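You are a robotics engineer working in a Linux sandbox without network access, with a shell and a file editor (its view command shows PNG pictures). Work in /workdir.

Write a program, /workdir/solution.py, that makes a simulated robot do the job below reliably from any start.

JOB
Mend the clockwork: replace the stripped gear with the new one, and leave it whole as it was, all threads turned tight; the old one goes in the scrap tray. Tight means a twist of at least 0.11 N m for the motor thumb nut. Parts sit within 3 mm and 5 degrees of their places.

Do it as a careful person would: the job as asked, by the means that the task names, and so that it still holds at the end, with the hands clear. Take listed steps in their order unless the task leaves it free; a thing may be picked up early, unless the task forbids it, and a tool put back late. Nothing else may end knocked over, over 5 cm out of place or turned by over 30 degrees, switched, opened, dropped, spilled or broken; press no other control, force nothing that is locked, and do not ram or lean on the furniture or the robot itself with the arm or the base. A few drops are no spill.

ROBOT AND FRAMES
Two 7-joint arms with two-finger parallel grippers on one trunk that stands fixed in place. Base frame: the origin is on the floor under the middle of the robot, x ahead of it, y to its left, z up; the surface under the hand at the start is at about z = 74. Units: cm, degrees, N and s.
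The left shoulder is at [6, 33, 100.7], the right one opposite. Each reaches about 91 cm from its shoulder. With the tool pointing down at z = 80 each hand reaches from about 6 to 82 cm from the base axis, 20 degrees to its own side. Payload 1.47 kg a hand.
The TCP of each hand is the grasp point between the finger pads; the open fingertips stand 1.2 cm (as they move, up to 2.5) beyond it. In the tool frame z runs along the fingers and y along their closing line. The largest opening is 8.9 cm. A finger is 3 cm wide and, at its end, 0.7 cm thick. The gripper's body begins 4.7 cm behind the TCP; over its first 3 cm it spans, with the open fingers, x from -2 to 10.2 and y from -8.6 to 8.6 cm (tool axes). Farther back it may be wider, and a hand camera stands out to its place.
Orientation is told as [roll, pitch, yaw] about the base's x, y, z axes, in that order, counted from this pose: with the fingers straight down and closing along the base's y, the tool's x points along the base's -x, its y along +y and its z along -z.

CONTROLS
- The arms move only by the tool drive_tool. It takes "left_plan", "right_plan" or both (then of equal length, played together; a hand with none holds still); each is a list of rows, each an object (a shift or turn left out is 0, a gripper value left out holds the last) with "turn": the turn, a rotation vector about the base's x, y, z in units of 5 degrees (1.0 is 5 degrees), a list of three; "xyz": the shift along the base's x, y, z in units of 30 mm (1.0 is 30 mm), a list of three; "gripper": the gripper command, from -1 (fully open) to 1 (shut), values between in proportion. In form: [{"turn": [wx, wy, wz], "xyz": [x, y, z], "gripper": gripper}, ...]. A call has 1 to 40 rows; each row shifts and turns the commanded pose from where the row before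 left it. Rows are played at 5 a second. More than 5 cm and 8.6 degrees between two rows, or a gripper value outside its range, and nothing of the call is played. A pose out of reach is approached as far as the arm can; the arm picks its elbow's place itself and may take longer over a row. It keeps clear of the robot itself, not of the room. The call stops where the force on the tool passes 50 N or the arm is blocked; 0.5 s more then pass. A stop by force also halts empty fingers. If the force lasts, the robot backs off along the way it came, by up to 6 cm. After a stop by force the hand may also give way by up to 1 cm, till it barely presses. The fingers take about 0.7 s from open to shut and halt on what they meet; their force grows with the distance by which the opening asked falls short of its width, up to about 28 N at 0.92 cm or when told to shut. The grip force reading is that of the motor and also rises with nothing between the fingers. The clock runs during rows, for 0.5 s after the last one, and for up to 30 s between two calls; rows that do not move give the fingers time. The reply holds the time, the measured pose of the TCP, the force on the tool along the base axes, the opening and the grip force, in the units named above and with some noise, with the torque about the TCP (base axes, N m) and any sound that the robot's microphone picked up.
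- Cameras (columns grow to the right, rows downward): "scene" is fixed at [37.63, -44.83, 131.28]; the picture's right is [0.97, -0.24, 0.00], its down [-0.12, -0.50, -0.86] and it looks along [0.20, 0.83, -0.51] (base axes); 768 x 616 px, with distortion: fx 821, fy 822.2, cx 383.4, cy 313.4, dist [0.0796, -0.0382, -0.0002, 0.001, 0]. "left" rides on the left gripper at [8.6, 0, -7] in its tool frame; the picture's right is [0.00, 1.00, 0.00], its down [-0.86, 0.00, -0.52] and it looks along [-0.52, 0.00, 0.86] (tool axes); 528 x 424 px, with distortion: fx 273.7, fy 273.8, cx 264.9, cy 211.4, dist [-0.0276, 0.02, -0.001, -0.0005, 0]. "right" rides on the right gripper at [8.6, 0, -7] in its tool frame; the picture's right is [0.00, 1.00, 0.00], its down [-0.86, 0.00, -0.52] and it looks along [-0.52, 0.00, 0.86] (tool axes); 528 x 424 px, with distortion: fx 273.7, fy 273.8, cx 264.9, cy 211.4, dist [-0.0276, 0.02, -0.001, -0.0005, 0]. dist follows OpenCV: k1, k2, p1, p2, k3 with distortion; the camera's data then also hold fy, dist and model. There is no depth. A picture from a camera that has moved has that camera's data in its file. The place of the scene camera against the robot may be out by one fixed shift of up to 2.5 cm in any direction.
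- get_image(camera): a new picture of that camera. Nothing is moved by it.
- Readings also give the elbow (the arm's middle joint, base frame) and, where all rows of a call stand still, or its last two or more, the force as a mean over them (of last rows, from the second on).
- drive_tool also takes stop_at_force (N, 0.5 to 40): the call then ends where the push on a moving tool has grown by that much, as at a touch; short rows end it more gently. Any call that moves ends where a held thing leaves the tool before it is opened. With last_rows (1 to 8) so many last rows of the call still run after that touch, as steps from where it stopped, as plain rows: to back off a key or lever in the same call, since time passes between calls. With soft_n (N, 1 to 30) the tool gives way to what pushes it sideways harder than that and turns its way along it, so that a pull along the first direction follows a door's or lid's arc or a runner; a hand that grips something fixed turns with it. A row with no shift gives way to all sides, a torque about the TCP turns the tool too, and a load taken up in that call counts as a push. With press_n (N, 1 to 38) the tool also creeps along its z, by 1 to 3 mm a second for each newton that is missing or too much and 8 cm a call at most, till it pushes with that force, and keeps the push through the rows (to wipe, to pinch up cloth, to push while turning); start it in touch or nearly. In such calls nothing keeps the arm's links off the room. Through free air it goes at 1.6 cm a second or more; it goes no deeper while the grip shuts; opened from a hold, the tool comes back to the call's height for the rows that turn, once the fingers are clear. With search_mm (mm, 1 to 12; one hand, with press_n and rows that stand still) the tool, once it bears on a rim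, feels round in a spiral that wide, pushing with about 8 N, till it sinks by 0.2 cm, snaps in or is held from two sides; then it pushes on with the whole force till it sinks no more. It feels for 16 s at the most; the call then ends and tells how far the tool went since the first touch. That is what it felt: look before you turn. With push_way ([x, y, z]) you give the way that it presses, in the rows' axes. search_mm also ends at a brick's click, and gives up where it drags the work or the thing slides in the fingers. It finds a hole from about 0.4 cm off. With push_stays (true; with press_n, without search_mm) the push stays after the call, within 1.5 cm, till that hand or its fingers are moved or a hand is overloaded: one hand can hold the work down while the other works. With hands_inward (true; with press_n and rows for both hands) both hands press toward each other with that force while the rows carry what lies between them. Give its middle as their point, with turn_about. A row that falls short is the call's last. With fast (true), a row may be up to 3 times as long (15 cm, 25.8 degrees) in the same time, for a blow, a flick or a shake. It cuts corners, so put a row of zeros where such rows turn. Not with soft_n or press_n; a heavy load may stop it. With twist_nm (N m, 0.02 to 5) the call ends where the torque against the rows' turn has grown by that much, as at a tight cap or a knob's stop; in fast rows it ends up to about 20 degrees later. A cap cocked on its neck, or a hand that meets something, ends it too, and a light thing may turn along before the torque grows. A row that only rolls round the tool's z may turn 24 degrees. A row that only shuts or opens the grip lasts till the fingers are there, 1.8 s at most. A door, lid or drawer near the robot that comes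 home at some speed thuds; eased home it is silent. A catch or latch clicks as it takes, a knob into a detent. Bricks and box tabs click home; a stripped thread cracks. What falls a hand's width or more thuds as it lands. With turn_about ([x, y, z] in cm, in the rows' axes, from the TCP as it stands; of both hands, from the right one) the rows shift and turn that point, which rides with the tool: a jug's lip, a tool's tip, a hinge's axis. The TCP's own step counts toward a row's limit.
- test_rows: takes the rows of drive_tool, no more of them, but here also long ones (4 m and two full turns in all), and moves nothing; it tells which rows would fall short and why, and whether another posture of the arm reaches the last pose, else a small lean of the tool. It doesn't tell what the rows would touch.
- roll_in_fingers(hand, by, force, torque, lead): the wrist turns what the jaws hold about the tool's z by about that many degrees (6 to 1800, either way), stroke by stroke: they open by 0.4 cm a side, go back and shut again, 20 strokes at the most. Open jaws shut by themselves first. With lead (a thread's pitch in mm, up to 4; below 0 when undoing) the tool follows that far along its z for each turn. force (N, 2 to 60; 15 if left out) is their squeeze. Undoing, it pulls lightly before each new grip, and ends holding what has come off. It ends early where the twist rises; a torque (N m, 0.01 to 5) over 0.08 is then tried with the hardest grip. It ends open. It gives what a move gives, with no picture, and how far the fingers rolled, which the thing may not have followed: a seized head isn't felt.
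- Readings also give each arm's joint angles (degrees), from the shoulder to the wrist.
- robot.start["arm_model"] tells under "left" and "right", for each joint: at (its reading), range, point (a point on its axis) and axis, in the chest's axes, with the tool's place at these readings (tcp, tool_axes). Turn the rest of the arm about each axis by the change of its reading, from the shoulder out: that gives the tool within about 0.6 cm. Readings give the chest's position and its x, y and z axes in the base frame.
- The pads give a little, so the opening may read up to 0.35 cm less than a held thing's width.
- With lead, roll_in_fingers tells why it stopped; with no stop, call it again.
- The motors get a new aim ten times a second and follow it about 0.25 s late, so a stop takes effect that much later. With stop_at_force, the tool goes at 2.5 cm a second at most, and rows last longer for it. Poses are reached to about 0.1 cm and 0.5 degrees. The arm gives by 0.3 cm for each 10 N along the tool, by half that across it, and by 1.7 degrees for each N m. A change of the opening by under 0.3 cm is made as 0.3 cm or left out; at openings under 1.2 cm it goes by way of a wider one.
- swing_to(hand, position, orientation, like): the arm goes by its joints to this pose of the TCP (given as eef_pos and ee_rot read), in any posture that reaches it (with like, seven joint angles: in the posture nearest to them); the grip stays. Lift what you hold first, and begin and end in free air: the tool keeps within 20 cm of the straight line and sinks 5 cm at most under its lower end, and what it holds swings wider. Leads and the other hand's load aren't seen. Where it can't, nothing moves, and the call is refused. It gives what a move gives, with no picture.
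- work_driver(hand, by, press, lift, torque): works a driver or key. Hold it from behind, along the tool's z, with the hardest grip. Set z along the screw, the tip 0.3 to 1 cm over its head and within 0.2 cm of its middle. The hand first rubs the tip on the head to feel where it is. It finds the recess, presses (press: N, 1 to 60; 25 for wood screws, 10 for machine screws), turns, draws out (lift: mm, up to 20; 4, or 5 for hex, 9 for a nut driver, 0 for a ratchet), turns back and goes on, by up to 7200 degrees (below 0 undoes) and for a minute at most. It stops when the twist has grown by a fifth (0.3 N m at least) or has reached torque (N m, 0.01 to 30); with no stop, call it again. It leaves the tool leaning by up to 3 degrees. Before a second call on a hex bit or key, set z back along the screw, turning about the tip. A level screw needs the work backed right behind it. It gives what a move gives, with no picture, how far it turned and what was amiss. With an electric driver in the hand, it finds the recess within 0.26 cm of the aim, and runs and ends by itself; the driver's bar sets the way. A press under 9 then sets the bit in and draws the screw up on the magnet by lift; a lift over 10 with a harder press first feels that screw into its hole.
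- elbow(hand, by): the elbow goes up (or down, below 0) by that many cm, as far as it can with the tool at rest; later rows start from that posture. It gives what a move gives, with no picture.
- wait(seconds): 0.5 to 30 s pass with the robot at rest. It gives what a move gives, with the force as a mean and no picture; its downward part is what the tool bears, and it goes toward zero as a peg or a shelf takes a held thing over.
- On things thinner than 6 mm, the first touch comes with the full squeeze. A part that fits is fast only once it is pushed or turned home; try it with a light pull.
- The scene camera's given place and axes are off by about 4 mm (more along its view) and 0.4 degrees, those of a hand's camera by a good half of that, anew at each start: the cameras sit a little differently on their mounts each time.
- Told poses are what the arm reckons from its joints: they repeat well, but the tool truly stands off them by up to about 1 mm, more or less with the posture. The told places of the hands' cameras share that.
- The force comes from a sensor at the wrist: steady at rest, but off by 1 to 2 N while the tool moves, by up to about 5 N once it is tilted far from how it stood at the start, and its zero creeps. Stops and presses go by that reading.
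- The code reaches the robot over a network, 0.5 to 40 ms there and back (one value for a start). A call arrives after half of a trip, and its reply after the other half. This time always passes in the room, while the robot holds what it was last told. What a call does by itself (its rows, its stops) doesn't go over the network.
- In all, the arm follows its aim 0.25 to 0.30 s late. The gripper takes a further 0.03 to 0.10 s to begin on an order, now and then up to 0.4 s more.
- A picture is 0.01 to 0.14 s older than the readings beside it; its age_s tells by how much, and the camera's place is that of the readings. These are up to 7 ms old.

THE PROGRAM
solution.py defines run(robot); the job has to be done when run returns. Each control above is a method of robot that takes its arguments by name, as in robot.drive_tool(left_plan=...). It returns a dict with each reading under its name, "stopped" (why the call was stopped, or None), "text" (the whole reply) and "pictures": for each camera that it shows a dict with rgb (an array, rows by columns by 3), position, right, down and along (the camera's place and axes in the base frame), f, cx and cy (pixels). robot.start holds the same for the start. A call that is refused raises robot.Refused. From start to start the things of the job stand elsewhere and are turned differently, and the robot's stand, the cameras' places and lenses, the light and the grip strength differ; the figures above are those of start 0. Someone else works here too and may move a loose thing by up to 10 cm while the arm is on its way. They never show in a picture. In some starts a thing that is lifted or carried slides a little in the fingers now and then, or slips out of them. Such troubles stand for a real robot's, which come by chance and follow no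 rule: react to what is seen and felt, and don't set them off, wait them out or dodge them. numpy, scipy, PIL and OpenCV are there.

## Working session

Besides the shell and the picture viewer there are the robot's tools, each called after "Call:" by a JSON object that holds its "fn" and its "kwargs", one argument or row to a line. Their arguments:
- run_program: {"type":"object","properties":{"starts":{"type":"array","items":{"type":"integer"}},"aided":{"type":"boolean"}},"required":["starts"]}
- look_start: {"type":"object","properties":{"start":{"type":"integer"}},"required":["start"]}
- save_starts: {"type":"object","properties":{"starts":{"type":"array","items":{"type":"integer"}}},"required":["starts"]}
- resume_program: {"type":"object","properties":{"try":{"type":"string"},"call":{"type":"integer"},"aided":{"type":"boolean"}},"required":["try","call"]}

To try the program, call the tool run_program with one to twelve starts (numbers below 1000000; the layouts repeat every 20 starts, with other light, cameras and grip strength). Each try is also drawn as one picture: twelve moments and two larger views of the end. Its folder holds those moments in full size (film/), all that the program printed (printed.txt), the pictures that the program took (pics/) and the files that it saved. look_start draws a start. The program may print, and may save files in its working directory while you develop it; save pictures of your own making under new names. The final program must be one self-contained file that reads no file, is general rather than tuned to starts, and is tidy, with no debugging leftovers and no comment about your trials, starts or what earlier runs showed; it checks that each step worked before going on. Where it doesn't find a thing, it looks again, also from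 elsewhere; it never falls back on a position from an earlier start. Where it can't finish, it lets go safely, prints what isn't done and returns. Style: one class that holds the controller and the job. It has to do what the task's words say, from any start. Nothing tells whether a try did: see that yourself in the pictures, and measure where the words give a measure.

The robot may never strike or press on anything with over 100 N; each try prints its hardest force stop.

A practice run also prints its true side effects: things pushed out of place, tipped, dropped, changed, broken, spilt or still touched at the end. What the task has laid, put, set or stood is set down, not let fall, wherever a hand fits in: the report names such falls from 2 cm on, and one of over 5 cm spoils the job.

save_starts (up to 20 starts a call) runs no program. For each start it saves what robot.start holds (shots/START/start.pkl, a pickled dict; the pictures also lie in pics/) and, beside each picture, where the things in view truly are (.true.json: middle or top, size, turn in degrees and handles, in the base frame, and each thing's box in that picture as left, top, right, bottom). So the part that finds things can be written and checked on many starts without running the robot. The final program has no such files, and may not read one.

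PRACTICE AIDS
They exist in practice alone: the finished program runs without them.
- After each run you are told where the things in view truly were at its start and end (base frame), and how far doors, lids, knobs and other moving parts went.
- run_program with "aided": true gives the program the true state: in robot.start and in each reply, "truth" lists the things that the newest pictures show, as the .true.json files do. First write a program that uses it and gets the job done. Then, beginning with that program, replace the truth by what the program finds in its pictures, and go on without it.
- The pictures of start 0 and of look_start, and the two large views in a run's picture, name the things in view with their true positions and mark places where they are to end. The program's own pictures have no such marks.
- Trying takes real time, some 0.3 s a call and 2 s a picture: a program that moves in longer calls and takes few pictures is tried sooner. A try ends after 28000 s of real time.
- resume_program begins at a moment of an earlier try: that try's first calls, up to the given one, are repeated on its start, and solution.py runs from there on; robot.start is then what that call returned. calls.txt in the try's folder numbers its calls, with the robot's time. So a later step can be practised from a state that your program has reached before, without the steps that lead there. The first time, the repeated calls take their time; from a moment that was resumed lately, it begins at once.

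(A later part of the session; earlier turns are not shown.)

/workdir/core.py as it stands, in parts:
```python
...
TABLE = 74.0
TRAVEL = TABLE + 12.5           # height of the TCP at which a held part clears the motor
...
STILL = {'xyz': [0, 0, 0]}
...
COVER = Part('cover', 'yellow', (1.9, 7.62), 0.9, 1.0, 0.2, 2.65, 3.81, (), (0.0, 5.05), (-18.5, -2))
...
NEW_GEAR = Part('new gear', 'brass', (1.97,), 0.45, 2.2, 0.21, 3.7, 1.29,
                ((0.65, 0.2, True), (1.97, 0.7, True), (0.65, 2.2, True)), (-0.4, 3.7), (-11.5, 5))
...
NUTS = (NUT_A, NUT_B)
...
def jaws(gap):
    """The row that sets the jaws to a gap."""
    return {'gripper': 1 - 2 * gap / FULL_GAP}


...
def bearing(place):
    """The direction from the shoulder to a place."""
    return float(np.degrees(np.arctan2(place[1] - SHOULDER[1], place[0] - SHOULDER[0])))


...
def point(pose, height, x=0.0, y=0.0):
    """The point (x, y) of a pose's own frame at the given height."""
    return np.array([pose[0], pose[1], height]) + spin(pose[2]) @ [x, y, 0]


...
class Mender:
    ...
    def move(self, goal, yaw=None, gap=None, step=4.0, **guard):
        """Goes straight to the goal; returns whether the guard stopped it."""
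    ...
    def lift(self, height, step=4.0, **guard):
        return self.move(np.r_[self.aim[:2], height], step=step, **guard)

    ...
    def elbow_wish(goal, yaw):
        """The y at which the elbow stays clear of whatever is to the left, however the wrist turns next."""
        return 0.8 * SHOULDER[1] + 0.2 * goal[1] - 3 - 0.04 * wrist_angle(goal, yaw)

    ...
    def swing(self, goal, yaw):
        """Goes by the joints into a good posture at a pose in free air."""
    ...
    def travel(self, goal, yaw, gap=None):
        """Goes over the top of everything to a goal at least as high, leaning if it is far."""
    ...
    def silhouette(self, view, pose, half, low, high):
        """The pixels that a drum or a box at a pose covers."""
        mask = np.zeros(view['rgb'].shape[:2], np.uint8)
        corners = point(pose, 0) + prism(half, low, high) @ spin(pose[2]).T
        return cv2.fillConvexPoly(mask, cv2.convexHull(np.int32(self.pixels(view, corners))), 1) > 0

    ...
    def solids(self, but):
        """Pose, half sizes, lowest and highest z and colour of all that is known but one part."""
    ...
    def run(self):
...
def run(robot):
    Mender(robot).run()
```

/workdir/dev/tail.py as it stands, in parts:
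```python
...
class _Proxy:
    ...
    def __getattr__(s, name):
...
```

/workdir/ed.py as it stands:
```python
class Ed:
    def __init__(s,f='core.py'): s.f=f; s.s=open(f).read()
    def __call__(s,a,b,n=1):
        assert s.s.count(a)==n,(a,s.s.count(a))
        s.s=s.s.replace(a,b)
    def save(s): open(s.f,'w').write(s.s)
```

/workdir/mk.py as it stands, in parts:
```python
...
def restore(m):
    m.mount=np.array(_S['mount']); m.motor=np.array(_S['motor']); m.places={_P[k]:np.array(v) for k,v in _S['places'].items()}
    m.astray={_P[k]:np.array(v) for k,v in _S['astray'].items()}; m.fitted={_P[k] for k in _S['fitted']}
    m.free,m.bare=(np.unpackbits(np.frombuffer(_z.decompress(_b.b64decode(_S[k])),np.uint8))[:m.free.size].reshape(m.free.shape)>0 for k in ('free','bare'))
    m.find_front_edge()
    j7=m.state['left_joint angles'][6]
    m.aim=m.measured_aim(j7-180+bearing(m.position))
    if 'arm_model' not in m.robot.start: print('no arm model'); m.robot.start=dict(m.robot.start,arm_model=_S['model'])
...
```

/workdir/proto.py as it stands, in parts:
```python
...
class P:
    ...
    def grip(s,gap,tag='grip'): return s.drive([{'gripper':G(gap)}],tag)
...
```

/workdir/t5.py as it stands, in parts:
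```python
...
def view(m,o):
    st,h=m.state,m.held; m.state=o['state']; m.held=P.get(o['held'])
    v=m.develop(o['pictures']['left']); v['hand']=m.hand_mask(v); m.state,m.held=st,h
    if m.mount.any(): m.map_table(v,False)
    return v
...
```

View /workdir/v/a.png

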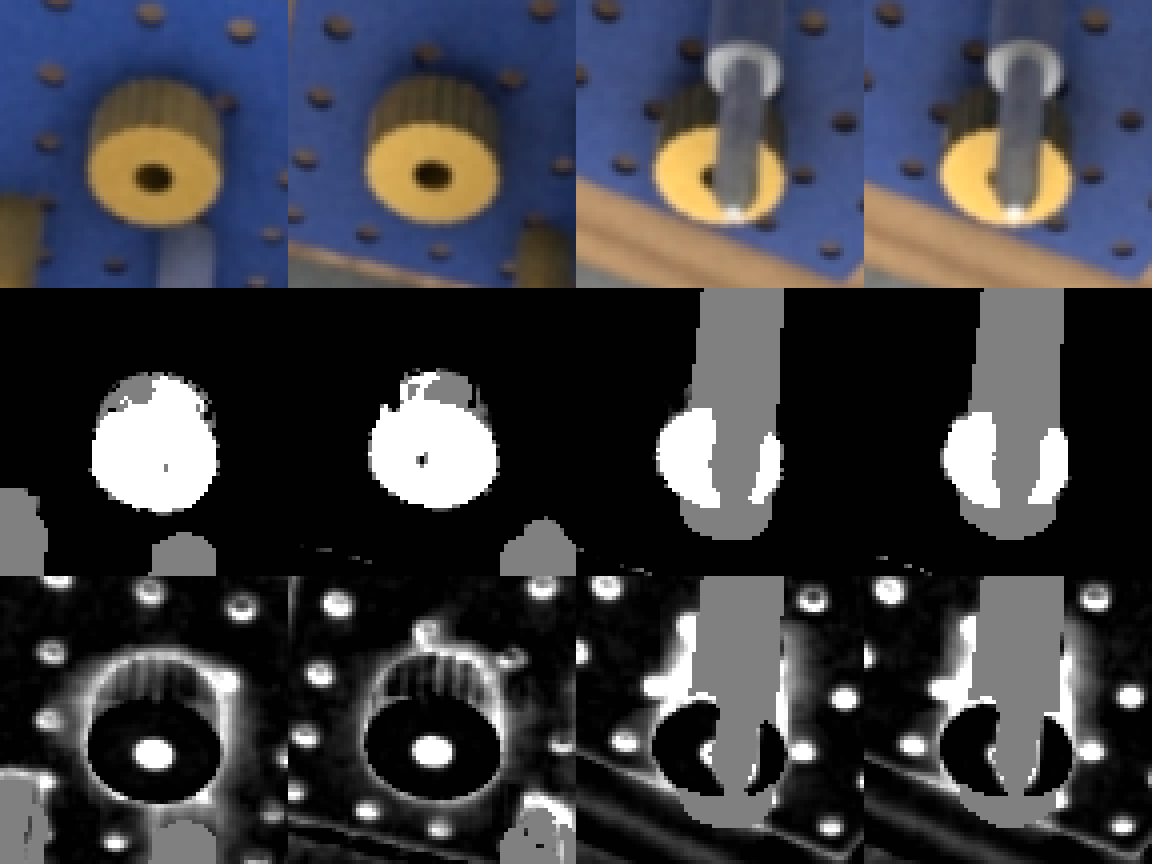

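```bash
cd /workdir && python3 - <<'E'
from ed import Ed
rep=Ed()
a=rep.s.index("        colour = np.where((hue > hue_low - 5)"); b=rep.s.index("            if high > level:")
rep.s=rep.s[:a]+'''        akin = (hue > hue_low - 5) & (hue < hue_high + 8) & ((self.colour(view, 'yellow') == 0) | (part == COVER))
        likeness = np.where(akin, (saturation - max(0.75 * least, 0.2)) / 0.1, -1)
        darkness = cv2.morphologyEx(np.log(value), cv2.MORPH_BLACKHAT, np.ones((13, 13))) / 0.3 - 1
        colour, doubt = likeness.copy(), view['hand'].copy()
        for pose, half, low, high, other in self.solids(part):
            body = self.silhouette(view, pose, np.add(half, 0.15), low - 0.1, high + 0.1)
            if other in ('brass', 'brown'):
                doubt |= body & (likeness > 0)
            elif other:
                colour[body] = np.where(self.colour(view, other), -1, np.maximum(likeness, 0))[body]
            if other == 'yellow':
                doubt |= body & (likeness > 0) & ~self.silhouette(view, pose, np.subtract(half, 0.15), high, high)
'''+rep.s[b:]
rep("    (0, 0, (7.0, 8.2), 0, 1.9, 'wood'),                                             # base","    (0, 0, (7.0, 8.2), 0, 1.8, 'wood'), (0.9, 0, (5.6, 7.5), 1.8, 1.9, 'blue'),     # base and plate")
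rep.save()
E
python3 t13.py runs/017_start20:2 runs/015_start27 runs/015_start24:4 runs/016_start20:11| cut -c1-170
```

```text
017_start20/003 govern n4 scan 0.34 agr 0.72 c [51.33  1.98 74.87] tilt 178 low 73.98 | 180 err [ 0.03 -0.02 -0.03] | (2357, 178) [] 1.9s
017_start20/011 govern n4 scan 0.71 agr 0.91 c [53.98 12.87 75.2 ] tilt  90 low 73.90 | 90 err [-0.02 -0.03 -0.1 ] | (3742, 90) [] 1.8s
017_start20/019 govern n4 scan 0.70 agr 0.92 c [53.39 12.77 75.21] tilt  90 low 73.91 | 90 err [-0.01 -0.03 -0.09] | (3819, 90) [] 1.9s
017_start20/030 first  n4 scan 0.97 agr 0.95 c [56.5  -0.32 74.56] tilt 179 low 73.90 | None err None | (5715, 179) [(5476, 0)] 1.8s
017_start20/038 first  n4 scan 0.99 agr 0.94 c [45.13  2.89 74.62] tilt   1 low 73.95 | 0 err [ 0.03 -0.01  0.02] | (5782, 2) [(5479, 179)] 1.7s
017_start20/053 new ge n4 scan 0.99 agr 0.99 c [64.09 -1.88 75.3 ] tilt   2 low 74.17 | 0 err [-0.01  0.02  0.2 ] | (7275, 2) [(5786, 42)] 2.2s
017_start20/068 govern n4 scan 0.95 agr 0.95 c [58.49 -0.89 74.84] tilt   2 low 73.96 | 0 err [-0.01  0.01 -0.06] | (6166, 2) [] 2.1s
017_start20/080 first  n4 scan 0.73 agr 0.92 c [62.74  7.54 76.63] tilt  12 low 75.88 | 0 err [-0.06  0.04  0.03] | (4078, 12) [(3727, 174)] 1.8s
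017_start20/120 first  n4 scan 0.94 agr 0.77 c [ 56.06 -28.68  74.71] tilt  11 low 73.97 | 0 err [ -6.74 -36.18  -1.89] | (4843, 11) [(4825, 171)] 1.7s
017_start20/135 new ge n4 scan 0.99 agr 1.00 c [54.56  7.86 75.2 ] tilt   1 low 74.08 | 0 err [-0.04 -0.04  0.1 ] | (7398, 2) [(5169, 177)] 2.1s
015_start27/020 new ge n4 scan 0.83 agr 0.81 c [54.92 27.64 75.13] tilt   2 low 74.01 | 0 err [-0.08 -0.06  0.03] | (5513, 2) [(3306, 132)] 2.2s
015_start24/024 cover n4 scan 0.67 agr 0.94 c [36.94 19.59 74.48] tilt   0 low 73.97 | 0 err [ 0.04 -0.01 -0.02] | (3984, 3) [(-178, 47)] 0.9s
015_start24/044 cover n4 scan 0.67 agr 0.95 c [42.21 16.06 74.47] tilt   0 low 73.95 | 0 err [ 0.01  0.06 -0.03] | (4024, 1) [(487, 47)] 1.1s
016_start20/003 first  n4 scan 0.95 agr 0.90 c [53.65 13.26 74.9 ] tilt  90 low 73.94 | 90 err [-0.05 -0.04 -0.1 ] | (4530, 91) [] 2.0s
016_start20/047 first  n4 scan 0.99 agr 0.95 c [53.24 12.26 74.64] tilt   1 low 73.98 | 0 err [ 0.04 -0.04  0.04] | (5874, 2) [(5574, 179)] 1.7s
016_start20/091 first  n4 scan 0.99 agr 0.95 c [53.22 12.34 74.67] tilt   1 low 74.01 | 0 err [0.02 0.04 0.07] | (5884, 1) [(5586, 177)] 1.7s
016_start20/135 first  n4 scan 0.95 agr 0.90 c [54.4  11.97 74.89] tilt  91 low 73.92 | 90 err [-0.   -0.03 -0.11] | (4570, 92) [] 2.0s
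016_start20/185 first  n4 scan 0.81 agr 0.96 c [52.24 12.31 74.9 ] tilt  90 low 73.95 | 90 err [-0.06  0.01 -0.1 ] | (5227, 90) [] 1.7s
014_start20/008 govern n3 scan 0.34 agr 0.67 c [44.8   2.06 74.93] tilt 177 low 74.04 | 180 err [-0.   -0.04  0.03] | (1601, 178) [] 1.5s
012_start24/020 govern n4 scan 0.38 agr 0.94 c [46.97 15.88 75.5 ] tilt 120 low 73.95 | 134 err [ 0.17  0.08 -0.  ] | (2590, 120) [(2057, 84)] 1.9s
```

```bash
cd /workdir && cat > dev/e4.py <<'E'
def MAIN(m):
    restore(m); m.tuck_elbow=lambda: None
    def up(label,by=25):
        a=m.state['left_elbow']; j=m.state['left_joint angles']; p=m.position; t=m.state['clock']
        try: m.state=m.robot.elbow(hand='left',by=by)
        except m.robot.Refused as e: print('refused',e)
        print(label,a,'->',m.state['left_elbow'],'wish',round(m.elbow_wish(m.aim[:3],m.yaw)),np.round(j),np.round(m.state['left_joint angles']),(m.position-p).round(2),round(m.state['clock']-t,1),m.state['stopped'])
    for x,y,yaw in ((58,0,-90),(45,20,-90),(37,18,-90),(65,17,-90),(50,38,-90)):
        g=np.array([x,y,TRAVEL+4]); m.travel(g,yaw); up('a'); up('a2',5)
        for tgt in (-160,150):
            try: m.move(g,bearing(g)-180+tgt)
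            except m.Setback as e: print(e)
            if m.state['left_elbow'][1]>48: print('far out')
            m.move(g,yaw); up('after %d'%tgt)
    print(m.state['text'][:600])
E
sed -i 's/for tgt in (-160,150)/for tgt in (-135,150)/' dev/e4.py; python3 mk.py dev/e4.py runs/012_start20/015*.pkl; python3 -c "import solution"
```

```text
(no output)
```

Call:
{"fn": "resume_program", "kwargs": {
  "try": "012_start20",
  "call": 164
}}

```text
start 20: the program ran to its end; ended at 397 s after 45 calls; force stops 0; side effects: none; picture: runs/018_start20/film.png
truly, at the start (base frame, cm): red spring barrel middle [69.1, 14.2, 77.5], turned -90.0 degrees; steel double gear middle [65.3, 14.2, 78.5], turned -90.0 degrees; new gear middle [60.7, 35.4, 75.1], turned -82.0 degrees; green governor middle [65.3, 8.3, 79.0], turned -90.0 degrees; yellow motor cover middle [65.3, 11.6, 79.6], turned -90.0 degrees; motor winder middle [69.1, 14.2, 80.5], turned -90.0 degrees; motor thumb nut middle [65.3, 17.8, 80.8], turned -90.0 degrees; motor thumb nut middle [65.3, 5.4, 80.8], turned -90.0 degrees; stripped gear middle [65.3, 11.2, 78.8], turned -90.0 degrees; scrap tray top [51.8, 27.0, 74.4], turned -90.0 degrees; red buffer beam middle [47.8, -14.0, 74.5], turned -90.0 degrees; green boiler middle [55.8, -17.7, 76.3], turned -90.0 degrees; red buffer beam middle [47.8, -20.5, 74.5], turned -90.0 degrees; boiler collar middle [63.3, -14.5, 74.4], turned -90.0 degrees; steel whistle middle [47.8, -27.5, 75.2], turned -90.0 degrees; boiler collar middle [63.3, -20.7, 74.4], turned -90.0 degrees
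truly, at the end (base frame, cm): red spring barrel middle [69.1, 14.2, 77.5], turned -90.0 degrees; steel double gear middle [65.3, 14.2, 78.5], turned -90.0 degrees; new gear middle [60.7, 35.4, 75.1], turned -82.0 degrees; green governor middle [48.0, 2.0, 74.9], turned -90.0 degrees; yellow motor cover middle [48.0, 13.2, 74.5], turned -90.0 degrees; motor winder middle [69.1, 14.2, 80.5], turned -90.0 degrees; motor thumb nut middle [53.1, 18.0, 74.6], turned 122.0 degrees; motor thumb nut middle [53.0, -1.0, 74.6], turned 132.0 degrees; stripped gear middle [52.0, 27.2, 75.5], turned -90.0 degrees; scrap tray top [51.8, 27.0, 74.4], turned -90.0 degrees; scrap tray middle [51.8, 27.0, 75.1], turned -90.0 degrees; steel whistle middle [47.8, -27.5, 75.2], turned -90.0 degrees; white lantern middle [47.8, -32.5, 75.1], turned -90.0 degrees; motor base middle [65.3, 11.6, 77.7], turned -90.0 degrees; red buffer beam middle [47.8, -20.5, 74.5], turned -90.0 degrees; red buffer beam middle [47.8, -14.0, 74.5], turned -90.0 degrees
5.7, 130.0] -> [1.8, 35.7, 130.0] wish 22 [ 29. -20.  -3. 148.  -1.  52. 117.] [ 29. -20.  -4. 148.  -1.  52. 117.] [-0.02  0.   -0.02] 0.9 None
a2 [1.8, 35.7, 130.0] -> [1.8, 35.7, 130.0] wish 22 [ 29. -20.  -4. 148.  -1.  52. 117.] [ 29. -20.  -4. 148.  -1.  52. 117.] [0. 0. 0.] 0.8 None
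after -135 [1.81, 35.49, 130.11] -> [1.81, 35.49, 130.11] wish 22 [ 28. -20.  -2. 147.  -1.  52. 116.] [ 28. -20.  -2. 147.  -1.  52. 116.] [0.   0.01 0.02] 0.8 None
after 150 [1.79, 35.61, 130.08] -> [1.79, 35.61, 130.08] wish 22 [ 29. -20.  -3. 147.  -1.  52. 116.] [ 29. -20.  -3. 147.  -1.  52. 116.] [0. 0. 0.] 0.8 None
a [24.4, 26.49, 123.2] -> [24.4, 26.49, 123.2] wish 23 [ 22.  31.  -9.  85.   5.  64. 102.] [ 22.  31.  -9.  86.   5.  64. 102.] [ 0.01 -0.01  0.03] 0.8 None
a2 [24.4, 26.49, 123.2] -> [24.4, 26.49, 123.2] wish 23 [ 22.  31.  -9.  86.   5.  64. 102.] [ 22.  31.  -9.  86.   5.  64. 102.] [0.   0.   0.01] 0.8 None
after -135 [24.29, 26.29, 123.19] -> [24.29, 26.29, 123.19] wish 23 [ 23.  31. -10.  86.   6.  64. 102.] [ 23.  31. -10.  86.   6.  64. 102.] [ 0.    0.   -0.01] 0.9 None
after 150 [24.4, 26.22, 123.1] -> [24.4, 26.22, 123.1] wish 23 [ 23.  31. -10.  85.   6.  65. 102.] [ 23.  31. -10.  85.   6.  65. 102.] [-0.01 -0.01 -0.02] 0.9 None
a [10.91, 33.71, 130.01] -> [11.0, 33.6, 130.0] wish 28 [ 13.  -0. -19. 128.  -0.  52.  84.] [ 13.  -0. -19. 128.  -0.  52.  84.] [-0.01 -0.05 -0.02] 0.8 None
a2 [11.0, 33.6, 130.0] -> [11.0, 33.6, 130.0] wish 28 [ 13.  -0. -19. 128.  -0.  52.  84.] [ 13.  -0. -19. 128.  -0.  52.  84.] [0.01 0.   0.  ] 0.9 None
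after -135 [11.01, 33.61, 130.01] -> [11.01, 33.61, 130.01] wish 28 [  8.  -0. -14. 128.  -0.  53.  84.] [  8.  -0. -14. 128.  -0.  53.  84.] [0. 0. 0.] 0.8 None
after 150 [11.0, 33.59, 130.0] -> [11.0, 33.59, 130.0] wish 28 [  7.  -0. -13. 128.  -0.  53.  84.] [  7.  -0. -13. 128.  -0.  53.  84.] [0. 0. 0.] 0.8 None
clock: 396.5
left_eef_pos: [50.03, 38.05, 90.5]
left_ee_rot: [-0.3, 0.1, -89.8]
left_ft_force: [0.3, -0.2, 0.4]
left_ft_torque: [0.03, 0.06, 0.01]
left_finger_gap: 2.61
left_finger_force: 0.1
left_joint angles: [6.8, -0.4, -13.3, 128.1, -0.3, 52.7, 83.9]
left_elbow: [11.0, 33.59, 130.0]
left hand out of reach, approached as far as the arm can: row 1
right_eef_pos: [32.08, -28.01, 105.01]
right_ee_rot: [0.0, 0.0, 0.1]
right_ft_force: [0.0, 0.4, -0.2]
right_ft_torque: [-0.06, 0.0, 0.03]
right_finger_gap: 8.88
right_finger_force: 0.1
right_joint angles: [16.9, -42.7, -4.1, 139.0, -2.8, 83.6, -166
```

```bash
cd /workdir && head -14 runs/018_start20/printed.txt | cut -c1-210; cut -c1-170 runs/018_start20/log.txt | sed 's/F \[.*T / /' | head -28
```

```text
a [22.41, 22.01, 122.9] -> [22.4, 21.99, 122.99] wish 19 [ 35.  32.  -3.  84.   2.  64. 122.] [ 35.  32.  -3.  84.   2.  64. 122.] [0.   0.03 0.01] 0.9 None
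a2 [22.4, 21.99, 122.99] -> [22.4, 21.99, 122.99] wish 19 [ 35.  32.  -3.  84.   2.  64. 122.] [ 35.  32.  -3.  84.   2.  64. 122.] [ 0.    0.   -0.01] 0.8 None
after -135 [22.2, 21.7, 122.88] -> [22.2, 21.7, 122.88] wish 19 [ 36.  32.  -5.  84.   3.  64. 121.] [ 36.  32.  -5.  84.   3.  64. 121.] [ 0.    0.   -0.01] 0.8 None
after 150 [22.21, 21.7, 123.02] -> [22.21, 21.7, 123.02] wish 19 [ 36.  31.  -5.  84.   3.  64. 120.] [ 36.  32.  -5.  84.   3.  64. 121.] [-0.01  0.   -0.02] 0.9 None
a [8.0, 33.0, 130.4] -> [8.0, 33.0, 130.4] wish 23 [ 30.  -7. -11. 135.  -1.  51. 110.] [ 30.  -7. -11. 135.  -1.  52. 110.] [ 0.03 -0.03  0.01] 0.8 None
a2 [8.0, 33.0, 130.4] -> [8.0, 33.0, 130.4] wish 23 [ 30.  -7. -11. 135.  -1.  52. 110.] [ 30.  -7. -11. 135.  -1.  52. 110.] [0. 0. 0.] 0.8 None
after -135 [7.81, 32.61, 130.39] -> [7.81, 32.61, 130.39] wish 23 [ 21.  -7.  -3. 135.  -0.  52. 108.] [ 21.  -7.  -3. 135.  -0.  52. 108.] [0.01 0.   0.  ] 0.9 None
after 150 [7.98, 32.91, 130.41] -> [7.98, 32.91, 130.41] wish 23 [ 27.  -7.  -9. 135.  -1.  52. 109.] [ 27.  -7.  -9. 135.  -1.  52. 109.] [0. 0. 0.] 0.9 None
a [1.8, 35.7, 130.0] -> [1.8, 35.7, 130.0] wish 22 [ 29. -20.  -3. 148.  -1.  52. 117.] [ 29. -20.  -4. 148.  -1.  52. 117.] [-0.02  0.   -0.02] 0.9 None
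a2 [1.8, 35.7, 130.0] -> [1.8, 35.7, 130.0] wish 22 [ 29. -20.  -4. 148.  -1.  52. 117.] [ 29. -20.  -4. 148.  -1.  52. 117.] [0. 0. 0.] 0.8 None
after -135 [1.81, 35.49, 130.11] -> [1.81, 35.49, 130.11] wish 22 [ 28. -20.  -2. 147.  -1.  52. 116.] [ 28. -20.  -2. 147.  -1.  52. 116.] [0.   0.01 0.02] 0.8 None
after 150 [1.79, 35.61, 130.08] -> [1.79, 35.61, 130.08] wish 22 [ 29. -20.  -3. 147.  -1.  52. 116.] [ 29. -20.  -3. 147.  -1.  52. 116.] [0. 0. 0.] 0.8 None
a [24.4, 26.49, 123.2] -> [24.4, 26.49, 123.2] wish 23 [ 22.  31.  -9.  85.   5.  64. 102.] [ 22.  31.  -9.  86.   5.  64. 102.] [ 0.01 -0.01  0.03] 0.8 None
a2 [24.4, 26.49, 123.2] -> [24.4, 26.49, 123.2] wish 23 [ 22.  31.  -9.  86.   5.  64. 102.] [ 22.  31.  -9.  86.   5.  64. 102.] [0.   0.   0.01] 0.8 None
#1 move/travel/MAIN 283.0 [58.01, 0.0, 90.45] [0.0, 0.1, -90.0]  0.01 g 2.61 0.1 el 22 j7 122  
#2 up/MAIN/_run_code 283.9 [58.01, 0.03, 90.46] [0.0, 0.1, -89.9]  0.0 g 2.61 0.1 el 22 j7 122  
#3 up/MAIN/_run_code 284.7 [58.01, 0.03, 90.45] [0.0, 0.1, -90.0]  0.0 g 2.61 0.1 el 22 j7 122  
#4 move/MAIN/_run_code 292.1 [57.98, 0.03, 90.45] [-0.2, -0.2, 12.6]  0.0 g 2.61 0.1 el 28 j7 -120  
#5 move/MAIN/_run_code 299.4 [58.05, 0.02, 90.5] [-0.1, -0.2, -89.7]  0.01 g 2.61 0.2 el 22 j7 121  
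#6 up/MAIN/_run_code 300.2 [58.05, 0.02, 90.49] [-0.1, -0.2, -89.7]  0.01 g 2.61 0.1 el 22 j7 121  
#7 move/MAIN/_run_code 301.8 [57.98, 0.02, 90.44] [-0.1, -0.2, -62.4]  0.01 g 2.61 0.0 el 21 j7 146  
#8 move/MAIN/_run_code 303.3 [58.01, 0.05, 90.44] [-0.1, -0.2, -89.8]  0.01 g 2.61 0.1 el 22 j7 120  
#9 up/MAIN/_run_code 304.2 [58.0, 0.05, 90.42] [-0.1, -0.2, -89.8]  0.0 g 2.61 0.0 el 22 j7 121  
#10 move/travel/MAIN 306.3 [44.98, 20.06, 90.41] [-0.1, -0.2, -89.7]  0.01 g 2.61 0.1 el 33 j7 110  
#11 up/MAIN/_run_code 307.1 [45.01, 20.03, 90.42] [-0.1, -0.2, -89.8]  0.01 g 2.61 0.1 el 33 j7 110  
#12 up/MAIN/_run_code 307.9 [45.01, 20.03, 90.42] [-0.1, -0.2, -89.8]  0.01 g 2.61 0.0 el 33 j7 110  
#13 move/MAIN/_run_code 314.9 [44.99, 20.02, 90.44] [-0.1, -0.3, 26.8]  0.0 g 2.61 0.1 el 34 j7 -132  
#14 move/MAIN/_run_code 321.8 [45.0, 20.06, 90.44] [-0.1, -0.3, -89.9]  0.01 g 2.61 0.1 el 33 j7 108  
#15 up/MAIN/_run_code 322.7 [45.01, 20.06, 90.44] [-0.1, -0.3, -90.0]  0.01 g 2.61 0.1 el 33 j7 108  
#16 move/MAIN/_run_code 324.6 [44.97, 19.99, 90.45] [-0.1, -0.2, -48.3]  0.01 g 2.61 0.0 el 33 j7 151  
#17 move/MAIN/_run_code 326.5 [44.98, 20.03, 90.45] [-0.1, -0.2, -89.9]  0.01 g 2.61 0.1 el 33 j7 109  
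#18 up/MAIN/_run_code 327.4 [44.98, 20.03, 90.45] [-0.1, -0.2, -89.8]  0.01 g 2.61 0.1 el 33 j7 109  
#19 move/travel/MAIN 328.7 [37.01, 18.0, 90.51] [-0.1, -0.3, -89.8]  0.01 g 2.61 0.1 el 36 j7 117  
#20 up/MAIN/_run_code 329.6 [36.99, 18.0, 90.49] [-0.1, -0.3, -89.8]  0.01 g 2.61 0.1 el 36 j7 117  
#21 up/MAIN/_run_code 330.4 [36.99, 18.0, 90.49] [-0.1, -0.3, -89.8]  0.02 g 2.61 0.1 el 36 j7 117  
#22 move/MAIN/_run_code 337.5 [36.98, 17.95, 90.46] [-0.3, -0.2, 18.9]  0.01 g 2.61 0.1 el 44 j7 -116  
#23 move/MAIN/_run_code 344.7 [37.01, 17.98, 90.48] [-0.3, -0.2, -90.0]  0.01 g 2.61 0.0 el 35 j7 116  
#24 up/MAIN/_run_code 345.5 [37.01, 17.99, 90.5] [-0.2, -0.2, -90.1]  0.02 g 2.61 0.1 el 35 j7 116  
#25 move/MAIN/_run_code 347.2 [37.02, 17.96, 90.5] [-0.2, -0.2, -55.6]  0.01 g 2.61 0.0 el 35 j7 150  
#26 move/MAIN/_run_code 349.0 [37.02, 18.0, 90.48] [-0.2, -0.2, -90.0]  0.01 g 2.61 0.0 el 36 j7 116  
#27 up/MAIN/_run_code 349.8 [37.02, 18.0, 90.48] [-0.2, -0.2, -89.9]  0.01 g 2.61 0.1 el 36 j7 116  
#28 move/travel/MAIN 352.2 [64.95, 17.03, 90.45] [-0.3, -0.1, -90.0]  0.02 g 2.61 0.1 el 26 j7 102  
```

```bash
cd /workdir && python3 - <<'E'
from ed import Ed
rep=Ed()
rep('''        """Takes a better posture if the elbow has wandered outward and the hand is empty."""
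        goal = self.aim[:3].copy()
        if not self.held and self.state['left_elbow'][1] > self.elbow_wish(goal, self.yaw) + 5:
            self.lift(max(goal[2], TRAVEL + 6))
            self.swing(self.aim[:3], self.yaw)
            self.move(goal)
''','''        """Brings the elbow back if it has wandered to either side."""
        goal = self.aim[:3].copy()
        outward = self.state['left_elbow'][1] - self.elbow_wish(goal, self.yaw)
        if outward > 5 and not self.held:
            self.lift(max(goal[2], TRAVEL + 6))
            self.swing(self.aim[:3], self.yaw)
            self.move(goal)
        elif outward < -9:
            self.state = self.robot.elbow(hand='left', by=2)
''')
rep.save()
E
cat > dev/inject.py <<'E'
def MAIN(m, carries=None, count=3):
    """Test harness: opens the jaws at random moments of a carry, as a stand-in for a slip."""
    rng=np.random.default_rng(int(abs(m.robot.start['left_eef_pos'][0]*1000+m.robot.start['left_eef_pos'][1]*77))+SEED)
    todo=set(rng.choice(10,count,replace=False)); real=m.robot.__getattr__('drive_tool')
    st=dict(n=-1,part=None,left=None,seen=[])
    def drive_tool(**k):
        rows=k.get('left_plan'); part=m.held
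        if part and rows and any(np.abs(r.get('xyz',[0,0,0])).max()>0.02 for r in rows) and not m.astray and not k.get('stop_at_force') and (part not in NUTS or part not in m.fitted or m.aim[2]>TABLE+9.9):
            key=(part,NEW_GEAR in m.fitted or part==NEW_GEAR)
            if key not in st['seen']:
                st['seen'].append(key); st['left']=rng.integers(4) if len(st['seen'])-1 in todo else None
            if st['left'] is not None:
                st['left']-=1
                if st['left']<0:
                    st['left']=None; cut=int(rng.integers(1,len(rows)+1))
                    real(left_plan=rows[:cut]); real(left_plan=[jaws(m.grip.width+0.8)]); m.robot.wait(seconds=0.5)
                    o=real(left_plan=[STILL]); o['stopped']='the held thing left the tool'
                    print('INJECT',part.name,'at',(np.array(o['left_eef_pos'])-point(m.motor,TABLE)).round(1),'refit' if key[1] else '')
                    return o
        return real(**k)
    m.robot.drive_tool=drive_tool
    m.run()
SEED=0
E
python3 mk.py dev/inject.py; python3 -c "import solution"
```

```text
(no output)
```

Call:
{"fn": "run_program", "kwargs": {
  "starts": [40,42,44,49,51,56],
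  "aided": true
}}

```text
start 40: the program ran to its end; ended at 1089 s after 627 calls; force stops 0; side effects: none; picture: runs/019_start40/film.png
truly, at the start (base frame, cm): red spring barrel middle [69.1, 14.2, 77.5], turned -90.0 degrees; steel double gear middle [65.3, 14.2, 78.5], turned -90.0 degrees; new gear middle [60.7, 35.4, 75.1], turned -82.0 degrees; green governor middle [65.3, 8.3, 79.0], turned -90.0 degrees; yellow motor cover middle [65.3, 11.6, 79.6], turned -90.0 degrees; motor winder middle [69.1, 14.2, 80.5], turned -90.0 degrees; motor thumb nut middle [65.3, 17.8, 80.8], turned -90.0 degrees; motor thumb nut middle [65.3, 5.4, 80.8], turned -90.0 degrees; stripped gear middle [65.3, 11.2, 78.8], turned -90.0 degrees; scrap tray top [51.8, 27.0, 74.4], turned -90.0 degrees; scrap tray middle [51.8, 27.0, 75.1], turned -90.0 degrees; red buffer beam middle [47.8, -14.0, 74.5], turned -90.0 degrees; green boiler middle [55.8, -17.7, 76.3], turned -90.0 degrees; red buffer beam middle [47.8, -20.5, 74.5], turned -90.0 degrees; steel whistle middle [47.8, -27.5, 75.2], turned -90.0 degrees; boiler collar middle [63.3, -14.5, 74.4], turned -90.0 degrees
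truly, at the end (base frame, cm): red spring barrel middle [69.0, 14.2, 77.5], turned -89.0 degrees; steel double gear middle [65.2, 14.1, 78.5], turned -89.0 degrees; new gear middle [65.2, 11.1, 78.8], turned -81.0 degrees; green governor middle [65.2, 8.2, 79.0], turned -4.0 degrees; yellow motor cover middle [65.2, 11.6, 79.6], turned -89.0 degrees; motor winder middle [69.0, 14.2, 80.5], turned -89.0 degrees; motor thumb nut middle [65.1, 17.7, 80.8], turned 165.0 degrees; motor thumb nut middle [65.3, 5.4, 80.8], turned 126.0 degrees; stripped gear middle [51.9, 27.3, 75.5], turned -90.0 degrees; scrap tray top [51.8, 27.0, 74.4], turned -90.0 degrees; scrap tray middle [51.8, 27.0, 75.1], turned -90.0 degrees; motor base middle [65.2, 11.5, 77.7], turned -89.0 degrees; steel whistle middle [47.8, -27.5, 75.2], turned -90.0 degrees; white lantern middle [47.8, -32.5, 75.1], turned -90.0 degrees; red buffer beam middle [47.8, -20.5, 74.5], turned -90.0 degrees; clockwork leaflet middle [86.2, 19.4, 87.3], turned -92.0 degrees
the governor slipped out of the fingers
the governor slipped out of the fingers
INJECT governor at [-12.6   1.6  12.6] refit
the governor slipped out of the fingers
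INJECT cover at [-0.  -1.2 11. ] refit
the cover slipped out of the fingers
INJECT second thumb nut at [-3.  -0.5 12.5] refit
the second thumb nut slipped out of the fingers
the second thumb nut has shifted in the fingers
The clockwork is mended.

start 42: the program ran to its end; ended at 698 s after 415 calls; force stops 0; side effects: none; picture: runs/019_start42/film.png
truly, at the start (base frame, cm): red spring barrel middle [49.1, 19.2, 77.5], turned -90.0 degrees; steel double gear middle [45.3, 19.2, 78.5], turned -90.0 degrees; new gear middle [40.4, 39.2, 75.1], turned 39.0 degrees; green governor middle [45.3, 13.3, 79.0], turned -90.0 degrees; yellow motor cover middle [45.3, 16.6, 79.6], turned -90.0 degrees; motor winder middle [49.1, 19.2, 80.5], turned -90.0 degrees; motor thumb nut middle [45.3, 22.8, 80.8], turned -90.0 degrees; motor thumb nut middle [45.3, 10.4, 80.8], turned -90.0 degrees; stripped gear middle [45.3, 16.2, 78.8], turned -90.0 degrees; scrap tray top [31.8, 32.0, 74.4], turned -90.0 degrees; scrap tray middle [31.8, 32.0, 75.1], turned -90.0 degrees; motor base middle [45.3, 16.6, 77.7], turned -90.0 degrees; boiler collar middle [43.3, -9.5, 74.4], turned -90.0 degrees; green boiler middle [35.8, -12.7, 76.3], turned -90.0 degrees; red wheelset middle [52.3, -10.9, 76.6], turned -90.0 degrees; red buffer beam middle [27.8, -9.0, 74.5], turned -90.0 degrees
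truly, at the end (base frame, cm): red spring barrel middle [48.9, 19.2, 77.5], turned -91.0 degrees; steel double gear middle [45.1, 19.2, 78.5], turned -91.0 degrees; new gear middle [45.1, 16.3, 78.8], turned 38.0 degrees; green governor middle [45.1, 13.4, 79.0], turned -91.0 degrees; yellow motor cover middle [45.1, 16.7, 79.6], turned -91.0 degrees; motor winder middle [48.9, 19.2, 80.5], turned -91.0 degrees; motor thumb nut middle [45.2, 22.9, 80.8], turned 87.0 degrees; motor thumb nut middle [45.0, 10.5, 80.8], turned 117.0 degrees; stripped gear middle [32.0, 32.2, 75.5], turned -90.0 degrees; scrap tray top [31.8, 32.0, 74.4], turned -90.0 degrees; scrap tray middle [31.8, 32.0, 75.1], turned -90.0 degrees; motor base middle [45.1, 16.7, 77.7], turned -91.0 degrees; white lantern middle [34.8, -27.5, 75.1], turned -90.0 degrees; white lantern middle [27.8, -27.5, 75.1], turned -90.0 degrees; steel whistle middle [27.8, -22.5, 75.2], turned -90.0 degrees; brass steam dome middle [35.8, -23.5, 75.0], turned -90.0 degrees
INJECT governor at [ 0.  -3.3  8.3] 
the governor slipped out of the fingers
INJECT governor at [-0.  -3.2 10.7] refit
the governor slipped out of the fingers
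INJECT second thumb nut at [ 0.1  6.1 11.2] refit
the second thumb nut slipped out of the fingers
The clockwork is mended.

start 44: the program ran to its end; ended at 763 s after 451 calls; force stops 0; side effects: none; picture: runs/019_start44/film.png
truly, at the start (base frame, cm): red spring barrel middle [59.1, 24.2, 77.5], turned -90.0 degrees; steel double gear middle [55.3, 24.2, 78.5], turned -90.0 degrees; new gear middle [50.8, 43.1, 75.1], turned 119.0 degrees; green governor middle [55.3, 18.3, 79.0], turned -90.0 degrees; yellow motor cover middle [55.3, 21.6, 79.6], turned -90.0 degrees; motor winder middle [59.1, 24.2, 80.5], turned -90.0 degrees; motor thumb nut middle [55.3, 27.8, 80.8], turned -90.0 degrees; motor thumb nut middle [55.3, 15.4, 80.8], turned -90.0 degrees; stripped gear middle [55.3, 21.2, 78.8], turned -90.0 degrees; scrap tray top [41.8, 37.0, 74.4], turned -90.0 degrees; green boiler middle [45.8, -7.7, 76.3], turned -90.0 degrees; scrap tray middle [41.8, 37.0, 75.1], turned -90.0 degrees; boiler collar middle [53.3, -4.5, 74.4], turned -90.0 degrees; red buffer beam middle [37.8, -4.0, 74.5], turned -90.0 degrees; red wheelset middle [62.3, -5.9, 76.6], turned -90.0 degrees; boiler collar middle [53.3, -10.7, 74.4], turned -90.0 degrees
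truly, at the end (base frame, cm): red spring barrel middle [58.8, 24.2, 77.5], turned -88.0 degrees; steel double gear middle [55.0, 24.0, 78.5], turned -88.0 degrees; new gear middle [55.2, 21.0, 78.8], turned 106.0 degrees; green governor middle [55.4, 18.1, 79.0], turned -101.0 degrees; yellow motor cover middle [55.2, 21.4, 79.6], turned -87.0 degrees; motor winder middle [58.8, 24.2, 80.5], turned -87.0 degrees; motor thumb nut middle [54.9, 27.6, 80.8], turned 98.0 degrees; motor thumb nut middle [55.5, 15.2, 80.8], turned 125.0 degrees; stripped gear middle [42.0, 37.2, 75.5], turned -90.0 degrees; scrap tray top [41.8, 37.0, 74.4], turned -90.0 degrees; scrap tray middle [41.8, 37.0, 75.1], turned -90.0 degrees; motor base middle [55.2, 21.4, 77.7], turned -87.0 degrees; engine frame middle [40.3, -36.5, 78.5], turned -90.0 degrees; white lantern middle [37.8, -22.5, 75.1], turned -90.0 degrees; steel whistle middle [37.8, -17.5, 75.2], turned -90.0 degrees; white lantern middle [44.8, -22.5, 75.1], turned -90.0 degrees
INJECT first thumb nut at [-0.1 -6.2 12.5] 
the first thumb nut slipped out of the fingers
INJECT cover at [ 0.1 -1.2  9.8] 
the cover slipped out of the fingers
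INJECT new gear at [ 0.  -0.4 11.2] refit
the new gear slipped out of the fingers
the second thumb nut stands in an awkward place
The clockwork is mended.

start 49: the program ran to its end; ended at 401 s after 228 calls; force stops 0; side effects: pressed on window with the arm or base; picture: runs/019_start49/film.png
truly, at the start (base frame, cm): red spring barrel middle [49.1, 14.2, 77.5], turned -90.0 degrees; steel double gear middle [45.3, 14.2, 78.5], turned -90.0 degrees; new gear middle [50.8, 24.4, 75.1], turned 167.0 degrees; green governor middle [45.3, 8.3, 79.0], turned -90.0 degrees; yellow motor cover middle [45.3, 11.6, 79.6], turned -90.0 degrees; motor winder middle [49.1, 14.2, 80.5], turned -90.0 degrees; motor thumb nut middle [45.3, 17.8, 80.8], turned -90.0 degrees; motor thumb nut middle [45.3, 5.4, 80.8], turned -90.0 degrees; stripped gear middle [45.3, 11.2, 78.8], turned -90.0 degrees; scrap tray top [39.8, 35.1, 74.4], turned 48.0 degrees; scrap tray middle [39.8, 35.1, 75.1], turned 48.0 degrees; green boiler middle [35.8, -17.7, 76.3], turned -90.0 degrees; boiler collar middle [43.3, -14.5, 74.4], turned -90.0 degrees; motor base middle [45.3, 11.6, 77.7], turned -90.0 degrees; red wheelset middle [52.3, -15.9, 76.6], turned -90.0 degrees; red buffer beam middle [27.8, -14.0, 74.5], turned -90.0 degrees
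truly, at the end (base frame, cm): red spring barrel middle [49.1, 14.3, 77.5], turned -90.0 degrees; steel double gear middle [45.3, 14.3, 78.5], turned -90.0 degrees; new gear middle [50.8, 24.4, 75.1], turned 167.0 degrees; green governor middle [33.7, 9.7, 74.9], turned -90.0 degrees; yellow motor cover middle [26.8, 9.6, 74.5], turned -90.0 degrees; motor winder middle [49.1, 14.3, 80.5], turned -90.0 degrees; motor thumb nut middle [37.3, -2.4, 74.6], turned 117.0 degrees; motor thumb nut middle [44.2, -2.3, 74.6], turned 134.0 degrees; stripped gear middle [32.6, 15.0, 75.2], turned -112.0 degrees; scrap tray top [39.8, 35.1, 74.4], turned 48.0 degrees; motor base middle [45.3, 11.7, 77.7], turned -90.0 degrees; scrap tray middle [39.8, 35.1, 75.1], turned 48.0 degrees; steel whistle middle [27.8, -27.5, 75.2], turned -90.0 degrees; brass steam dome middle [35.8, -28.5, 75.0], turned -90.0 degrees; white lantern middle [34.8, -32.5, 75.1], turned -90.0 degrees; white lantern middle [27.8, -32.5, 75.1], turned -90.0 degrees
INJECT governor at [-0.  -3.2  8. ] 
the governor slipped out of the fingers
INJECT stripped gear at [ 0.  -0.4  8.2] 
the stripped gear slipped out of the fingers
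the arm was stopped in row 12 (left hand): the arm was blocked (forearm on something outside); the commanded pose is now the measured one
the arm was stopped in row 2 (left hand): the arm was blocked (forearm on something outside); the commanded pose is now the measured one
the arm was stopped in row 2 (left hand): the arm was blocked (forearm on something outside); the commanded pose is now the measured one
the arm was stopped in row 2 (left hand): the arm was blocked (forearm on something outside); the commanded pose is now the measured one
the arm was stopped in row 2 (left hand): the arm was blocked (forearm on something outside); the commanded pose is now the measured one
the arm was stopped in row 2 (left hand): the arm was blocked (forearm on something outside); the commanded pose is now the measured one
the arm was stopped in row 2 (left hand): the arm was blocked (forearm on something outside); the commanded pose is now the measured one
the arm was stopped in row 3 (left hand): the arm was blocked (forearm on something outside); the commanded pose is now the measured one
Not done: take off the stripped gear; fit the new gear; fit the governor; fit the cover; tighten the first thumb nut; tighten the second thumb nut; see the stripped gear in the tray

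start 51: the program ran to its end; ended at 1210 s after 725 calls; force stops 0; side effects: none; picture: runs/019_start51/film.png
truly, at the start (base frame, cm): red spring barrel middle [59.1, 19.2, 77.5], turned -90.0 degrees; steel double gear middle [55.3, 19.2, 78.5], turned -90.0 degrees; new gear middle [60.2, 34.5, 75.1], turned 115.0 degrees; yellow motor cover middle [55.3, 16.6, 79.6], turned -90.0 degrees; motor winder middle [59.1, 19.2, 80.5], turned -90.0 degrees; motor thumb nut middle [55.3, 22.8, 80.8], turned -90.0 degrees; motor thumb nut middle [55.3, 10.4, 80.8], turned -90.0 degrees; stripped gear middle [55.3, 16.2, 78.8], turned -90.0 degrees; scrap tray top [41.8, 32.0, 74.4], turned -90.0 degrees; red buffer beam middle [37.8, -9.0, 74.5], turned -90.0 degrees; green boiler middle [45.8, -12.7, 76.3], turned -90.0 degrees; scrap tray middle [41.8, 32.0, 75.1], turned -90.0 degrees; red buffer beam middle [37.8, -15.5, 74.5], turned -90.0 degrees; boiler collar middle [53.3, -9.5, 74.4], turned -90.0 degrees; steel whistle middle [37.8, -22.5, 75.2], turned -90.0 degrees; boiler collar middle [53.3, -15.7, 74.4], turned -90.0 degrees
truly, at the end (base frame, cm): red spring barrel middle [59.1, 19.2, 77.5], turned -90.0 degrees; steel double gear middle [55.3, 19.2, 78.5], turned -90.0 degrees; new gear middle [55.3, 16.2, 78.8], turned 114.0 degrees; yellow motor cover middle [55.4, 16.7, 79.6], turned -90.0 degrees; motor winder middle [59.1, 19.2, 80.5], turned -90.0 degrees; motor thumb nut middle [55.3, 10.4, 80.8], turned 97.0 degrees; motor thumb nut middle [54.8, 6.7, 74.6], turned 126.0 degrees; stripped gear middle [41.9, 32.3, 75.5], turned -90.0 degrees; scrap tray top [41.8, 32.0, 74.4], turned -90.0 degrees;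 scrap tray middle [41.8, 32.0, 75.1], turned -90.0 degrees; motor base middle [55.3, 16.6, 77.7], turned -90.0 degrees; white lantern middle [37.8, -27.5, 75.1], turned -90.0 degrees; steel whistle middle [37.8, -22.5, 75.2], turned -90.0 degrees; engine frame middle [40.3, -41.5, 78.5], turned -90.0 degrees; white lantern middle [44.8, -27.5, 75.1], turned -90.0 degrees; red buffer beam middle [37.8, -15.5, 74.5], turned -90.0 degrees
INJECT first thumb nut at [ -0.5 -10.1  12.5] 
the first thumb nut slipped out of the fingers
INJECT governor at [-11.5  -2.    4.2] refit
the governor slipped out of the fingers
the first thumb nut stands in an awkward place
the second thumb nut was not found standing on the table
the second thumb nut was not found standing on the table
the second thumb nut was not found standing on the table
the second thumb nut was not found standing on the table
the second thumb nut was not found standing on the table
the second thumb nut was not found standing on the table
the second thumb nut was not found standing on the table
the second thumb nut was not found standing on the table
Not done: tighten the second thumb nut; see the stripped gear in the tray

start 56: the program ran to its end; ended at 788 s after 460 calls; force stops 5, the hardest at 108 N; side effects: none; picture: runs/019_start56/film.png
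truly, at the start (base frame, cm): red spring barrel middle [49.1, 14.2, 77.5], turned -90.0 degrees; steel double gear middle [45.3, 14.2, 78.5], turned -90.0 degrees; new gear middle [49.3, 24.8, 75.1], turned -139.0 degrees; green governor middle [45.3, 8.3, 79.0], turned -90.0 degrees; yellow motor cover middle [45.3, 11.6, 79.6], turned -90.0 degrees; motor winder middle [49.1, 14.2, 80.5], turned -90.0 degrees; motor thumb nut middle [45.3, 17.8, 80.8], turned -90.0 degrees; motor thumb nut middle [45.3, 5.4, 80.8], turned -90.0 degrees; stripped gear middle [45.3, 11.2, 78.8], turned -90.0 degrees; scrap tray top [34.6, 28.1, 74.4], turned -80.0 degrees; red wheelset middle [52.3, -15.9, 76.6], turned -90.0 degrees; boiler collar middle [43.3, -14.5, 74.4], turned -90.0 degrees; scrap tray middle [34.6, 28.1, 75.1], turned -80.0 degrees; green boiler middle [35.8, -17.7, 76.3], turned -90.0 degrees; red wheelset middle [52.3, -21.5, 76.6], turned -90.0 degrees; motor base middle [45.3, 11.6, 77.7], turned -90.0 degrees
truly, at the end (base frame, cm): red spring barrel middle [47.3, 14.6, 77.5], turned -125.0 degrees; steel double gear middle [44.2, 16.8, 78.5], turned -125.0 degrees; new gear middle [42.5, 14.4, 78.8], turned 127.0 degrees; green governor middle [40.9, 12.0, 79.0], turned -131.0 degrees; yellow motor cover middle [30.4, 39.5, 74.5], turned -124.0 degrees; motor winder middle [47.3, 14.7, 80.5], turned -125.0 degrees; motor thumb nut middle [28.2, 7.6, 74.6], turned 134.0 degrees; motor thumb nut middle [44.3, -2.3, 74.6], turned 133.0 degrees; stripped gear middle [35.1, 28.3, 75.5], turned -103.0 degrees; scrap tray top [34.8, 28.4, 74.4], turned -77.0 degrees; scrap tray middle [34.8, 28.4, 75.1], turned -77.0 degrees; motor base middle [42.7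, 14.7, 77.7], turned -125.0 degrees; steel whistle middle [27.8, -27.5, 75.2], turned -90.0 degrees; brass steam dome middle [35.8, -28.5, 75.0], turned -90.0 degrees; white lantern middle [34.8, -32.5, 75.1], turned -90.0 degrees; white lantern middle [27.8, -32.5, 75.1], turned -90.0 degrees
INJECT second thumb nut at [ 0.1  6.2 10.6] 
the second thumb nut slipped out of the fingers
the jaws shut to 0.64 cm on the second thumb nut
the arm was stopped in row 3 (left hand): the force on the tool passed its limit at 108 N (the readings are from after the stop); the commanded pose is now the measured one
INJECT governor at [-1.9 -2.7  8.5] 
the governor slipped out of the fingers
INJECT stripped gear at [-0.2 -0.3  9.5] 
the stripped gear slipped out of the fingers
the jaws shut to 0.0 cm on the new gear
the cover stands in an awkward place
the arm fell short of its goal
the arm was stopped in row 2 (left hand): the force on the tool passed its limit at 56 N (the readings are from after the stop); the commanded pose is now the measured one
the arm fell short of its goal
the arm was stopped in row 2 (left hand): the force on the tool passed its limit at 56 N (the readings are from after the stop); the commanded pose is now the measured one
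the arm fell short of its goal
the arm was stopped in row 2 (left hand): the force on the tool passed its limit at 54 N (the readings are from after the stop); the commanded pose is now the measured one
the arm fell short of its goal
the arm was stopped in row 2 (left hand): the force on the tool passed its limit at 54 N (the readings are from after the stop); the commanded pose is now the measured one
Not done: fit the cover; tighten the first thumb nut; tighten the second thumb nut; see the stripped gear in the tray
```

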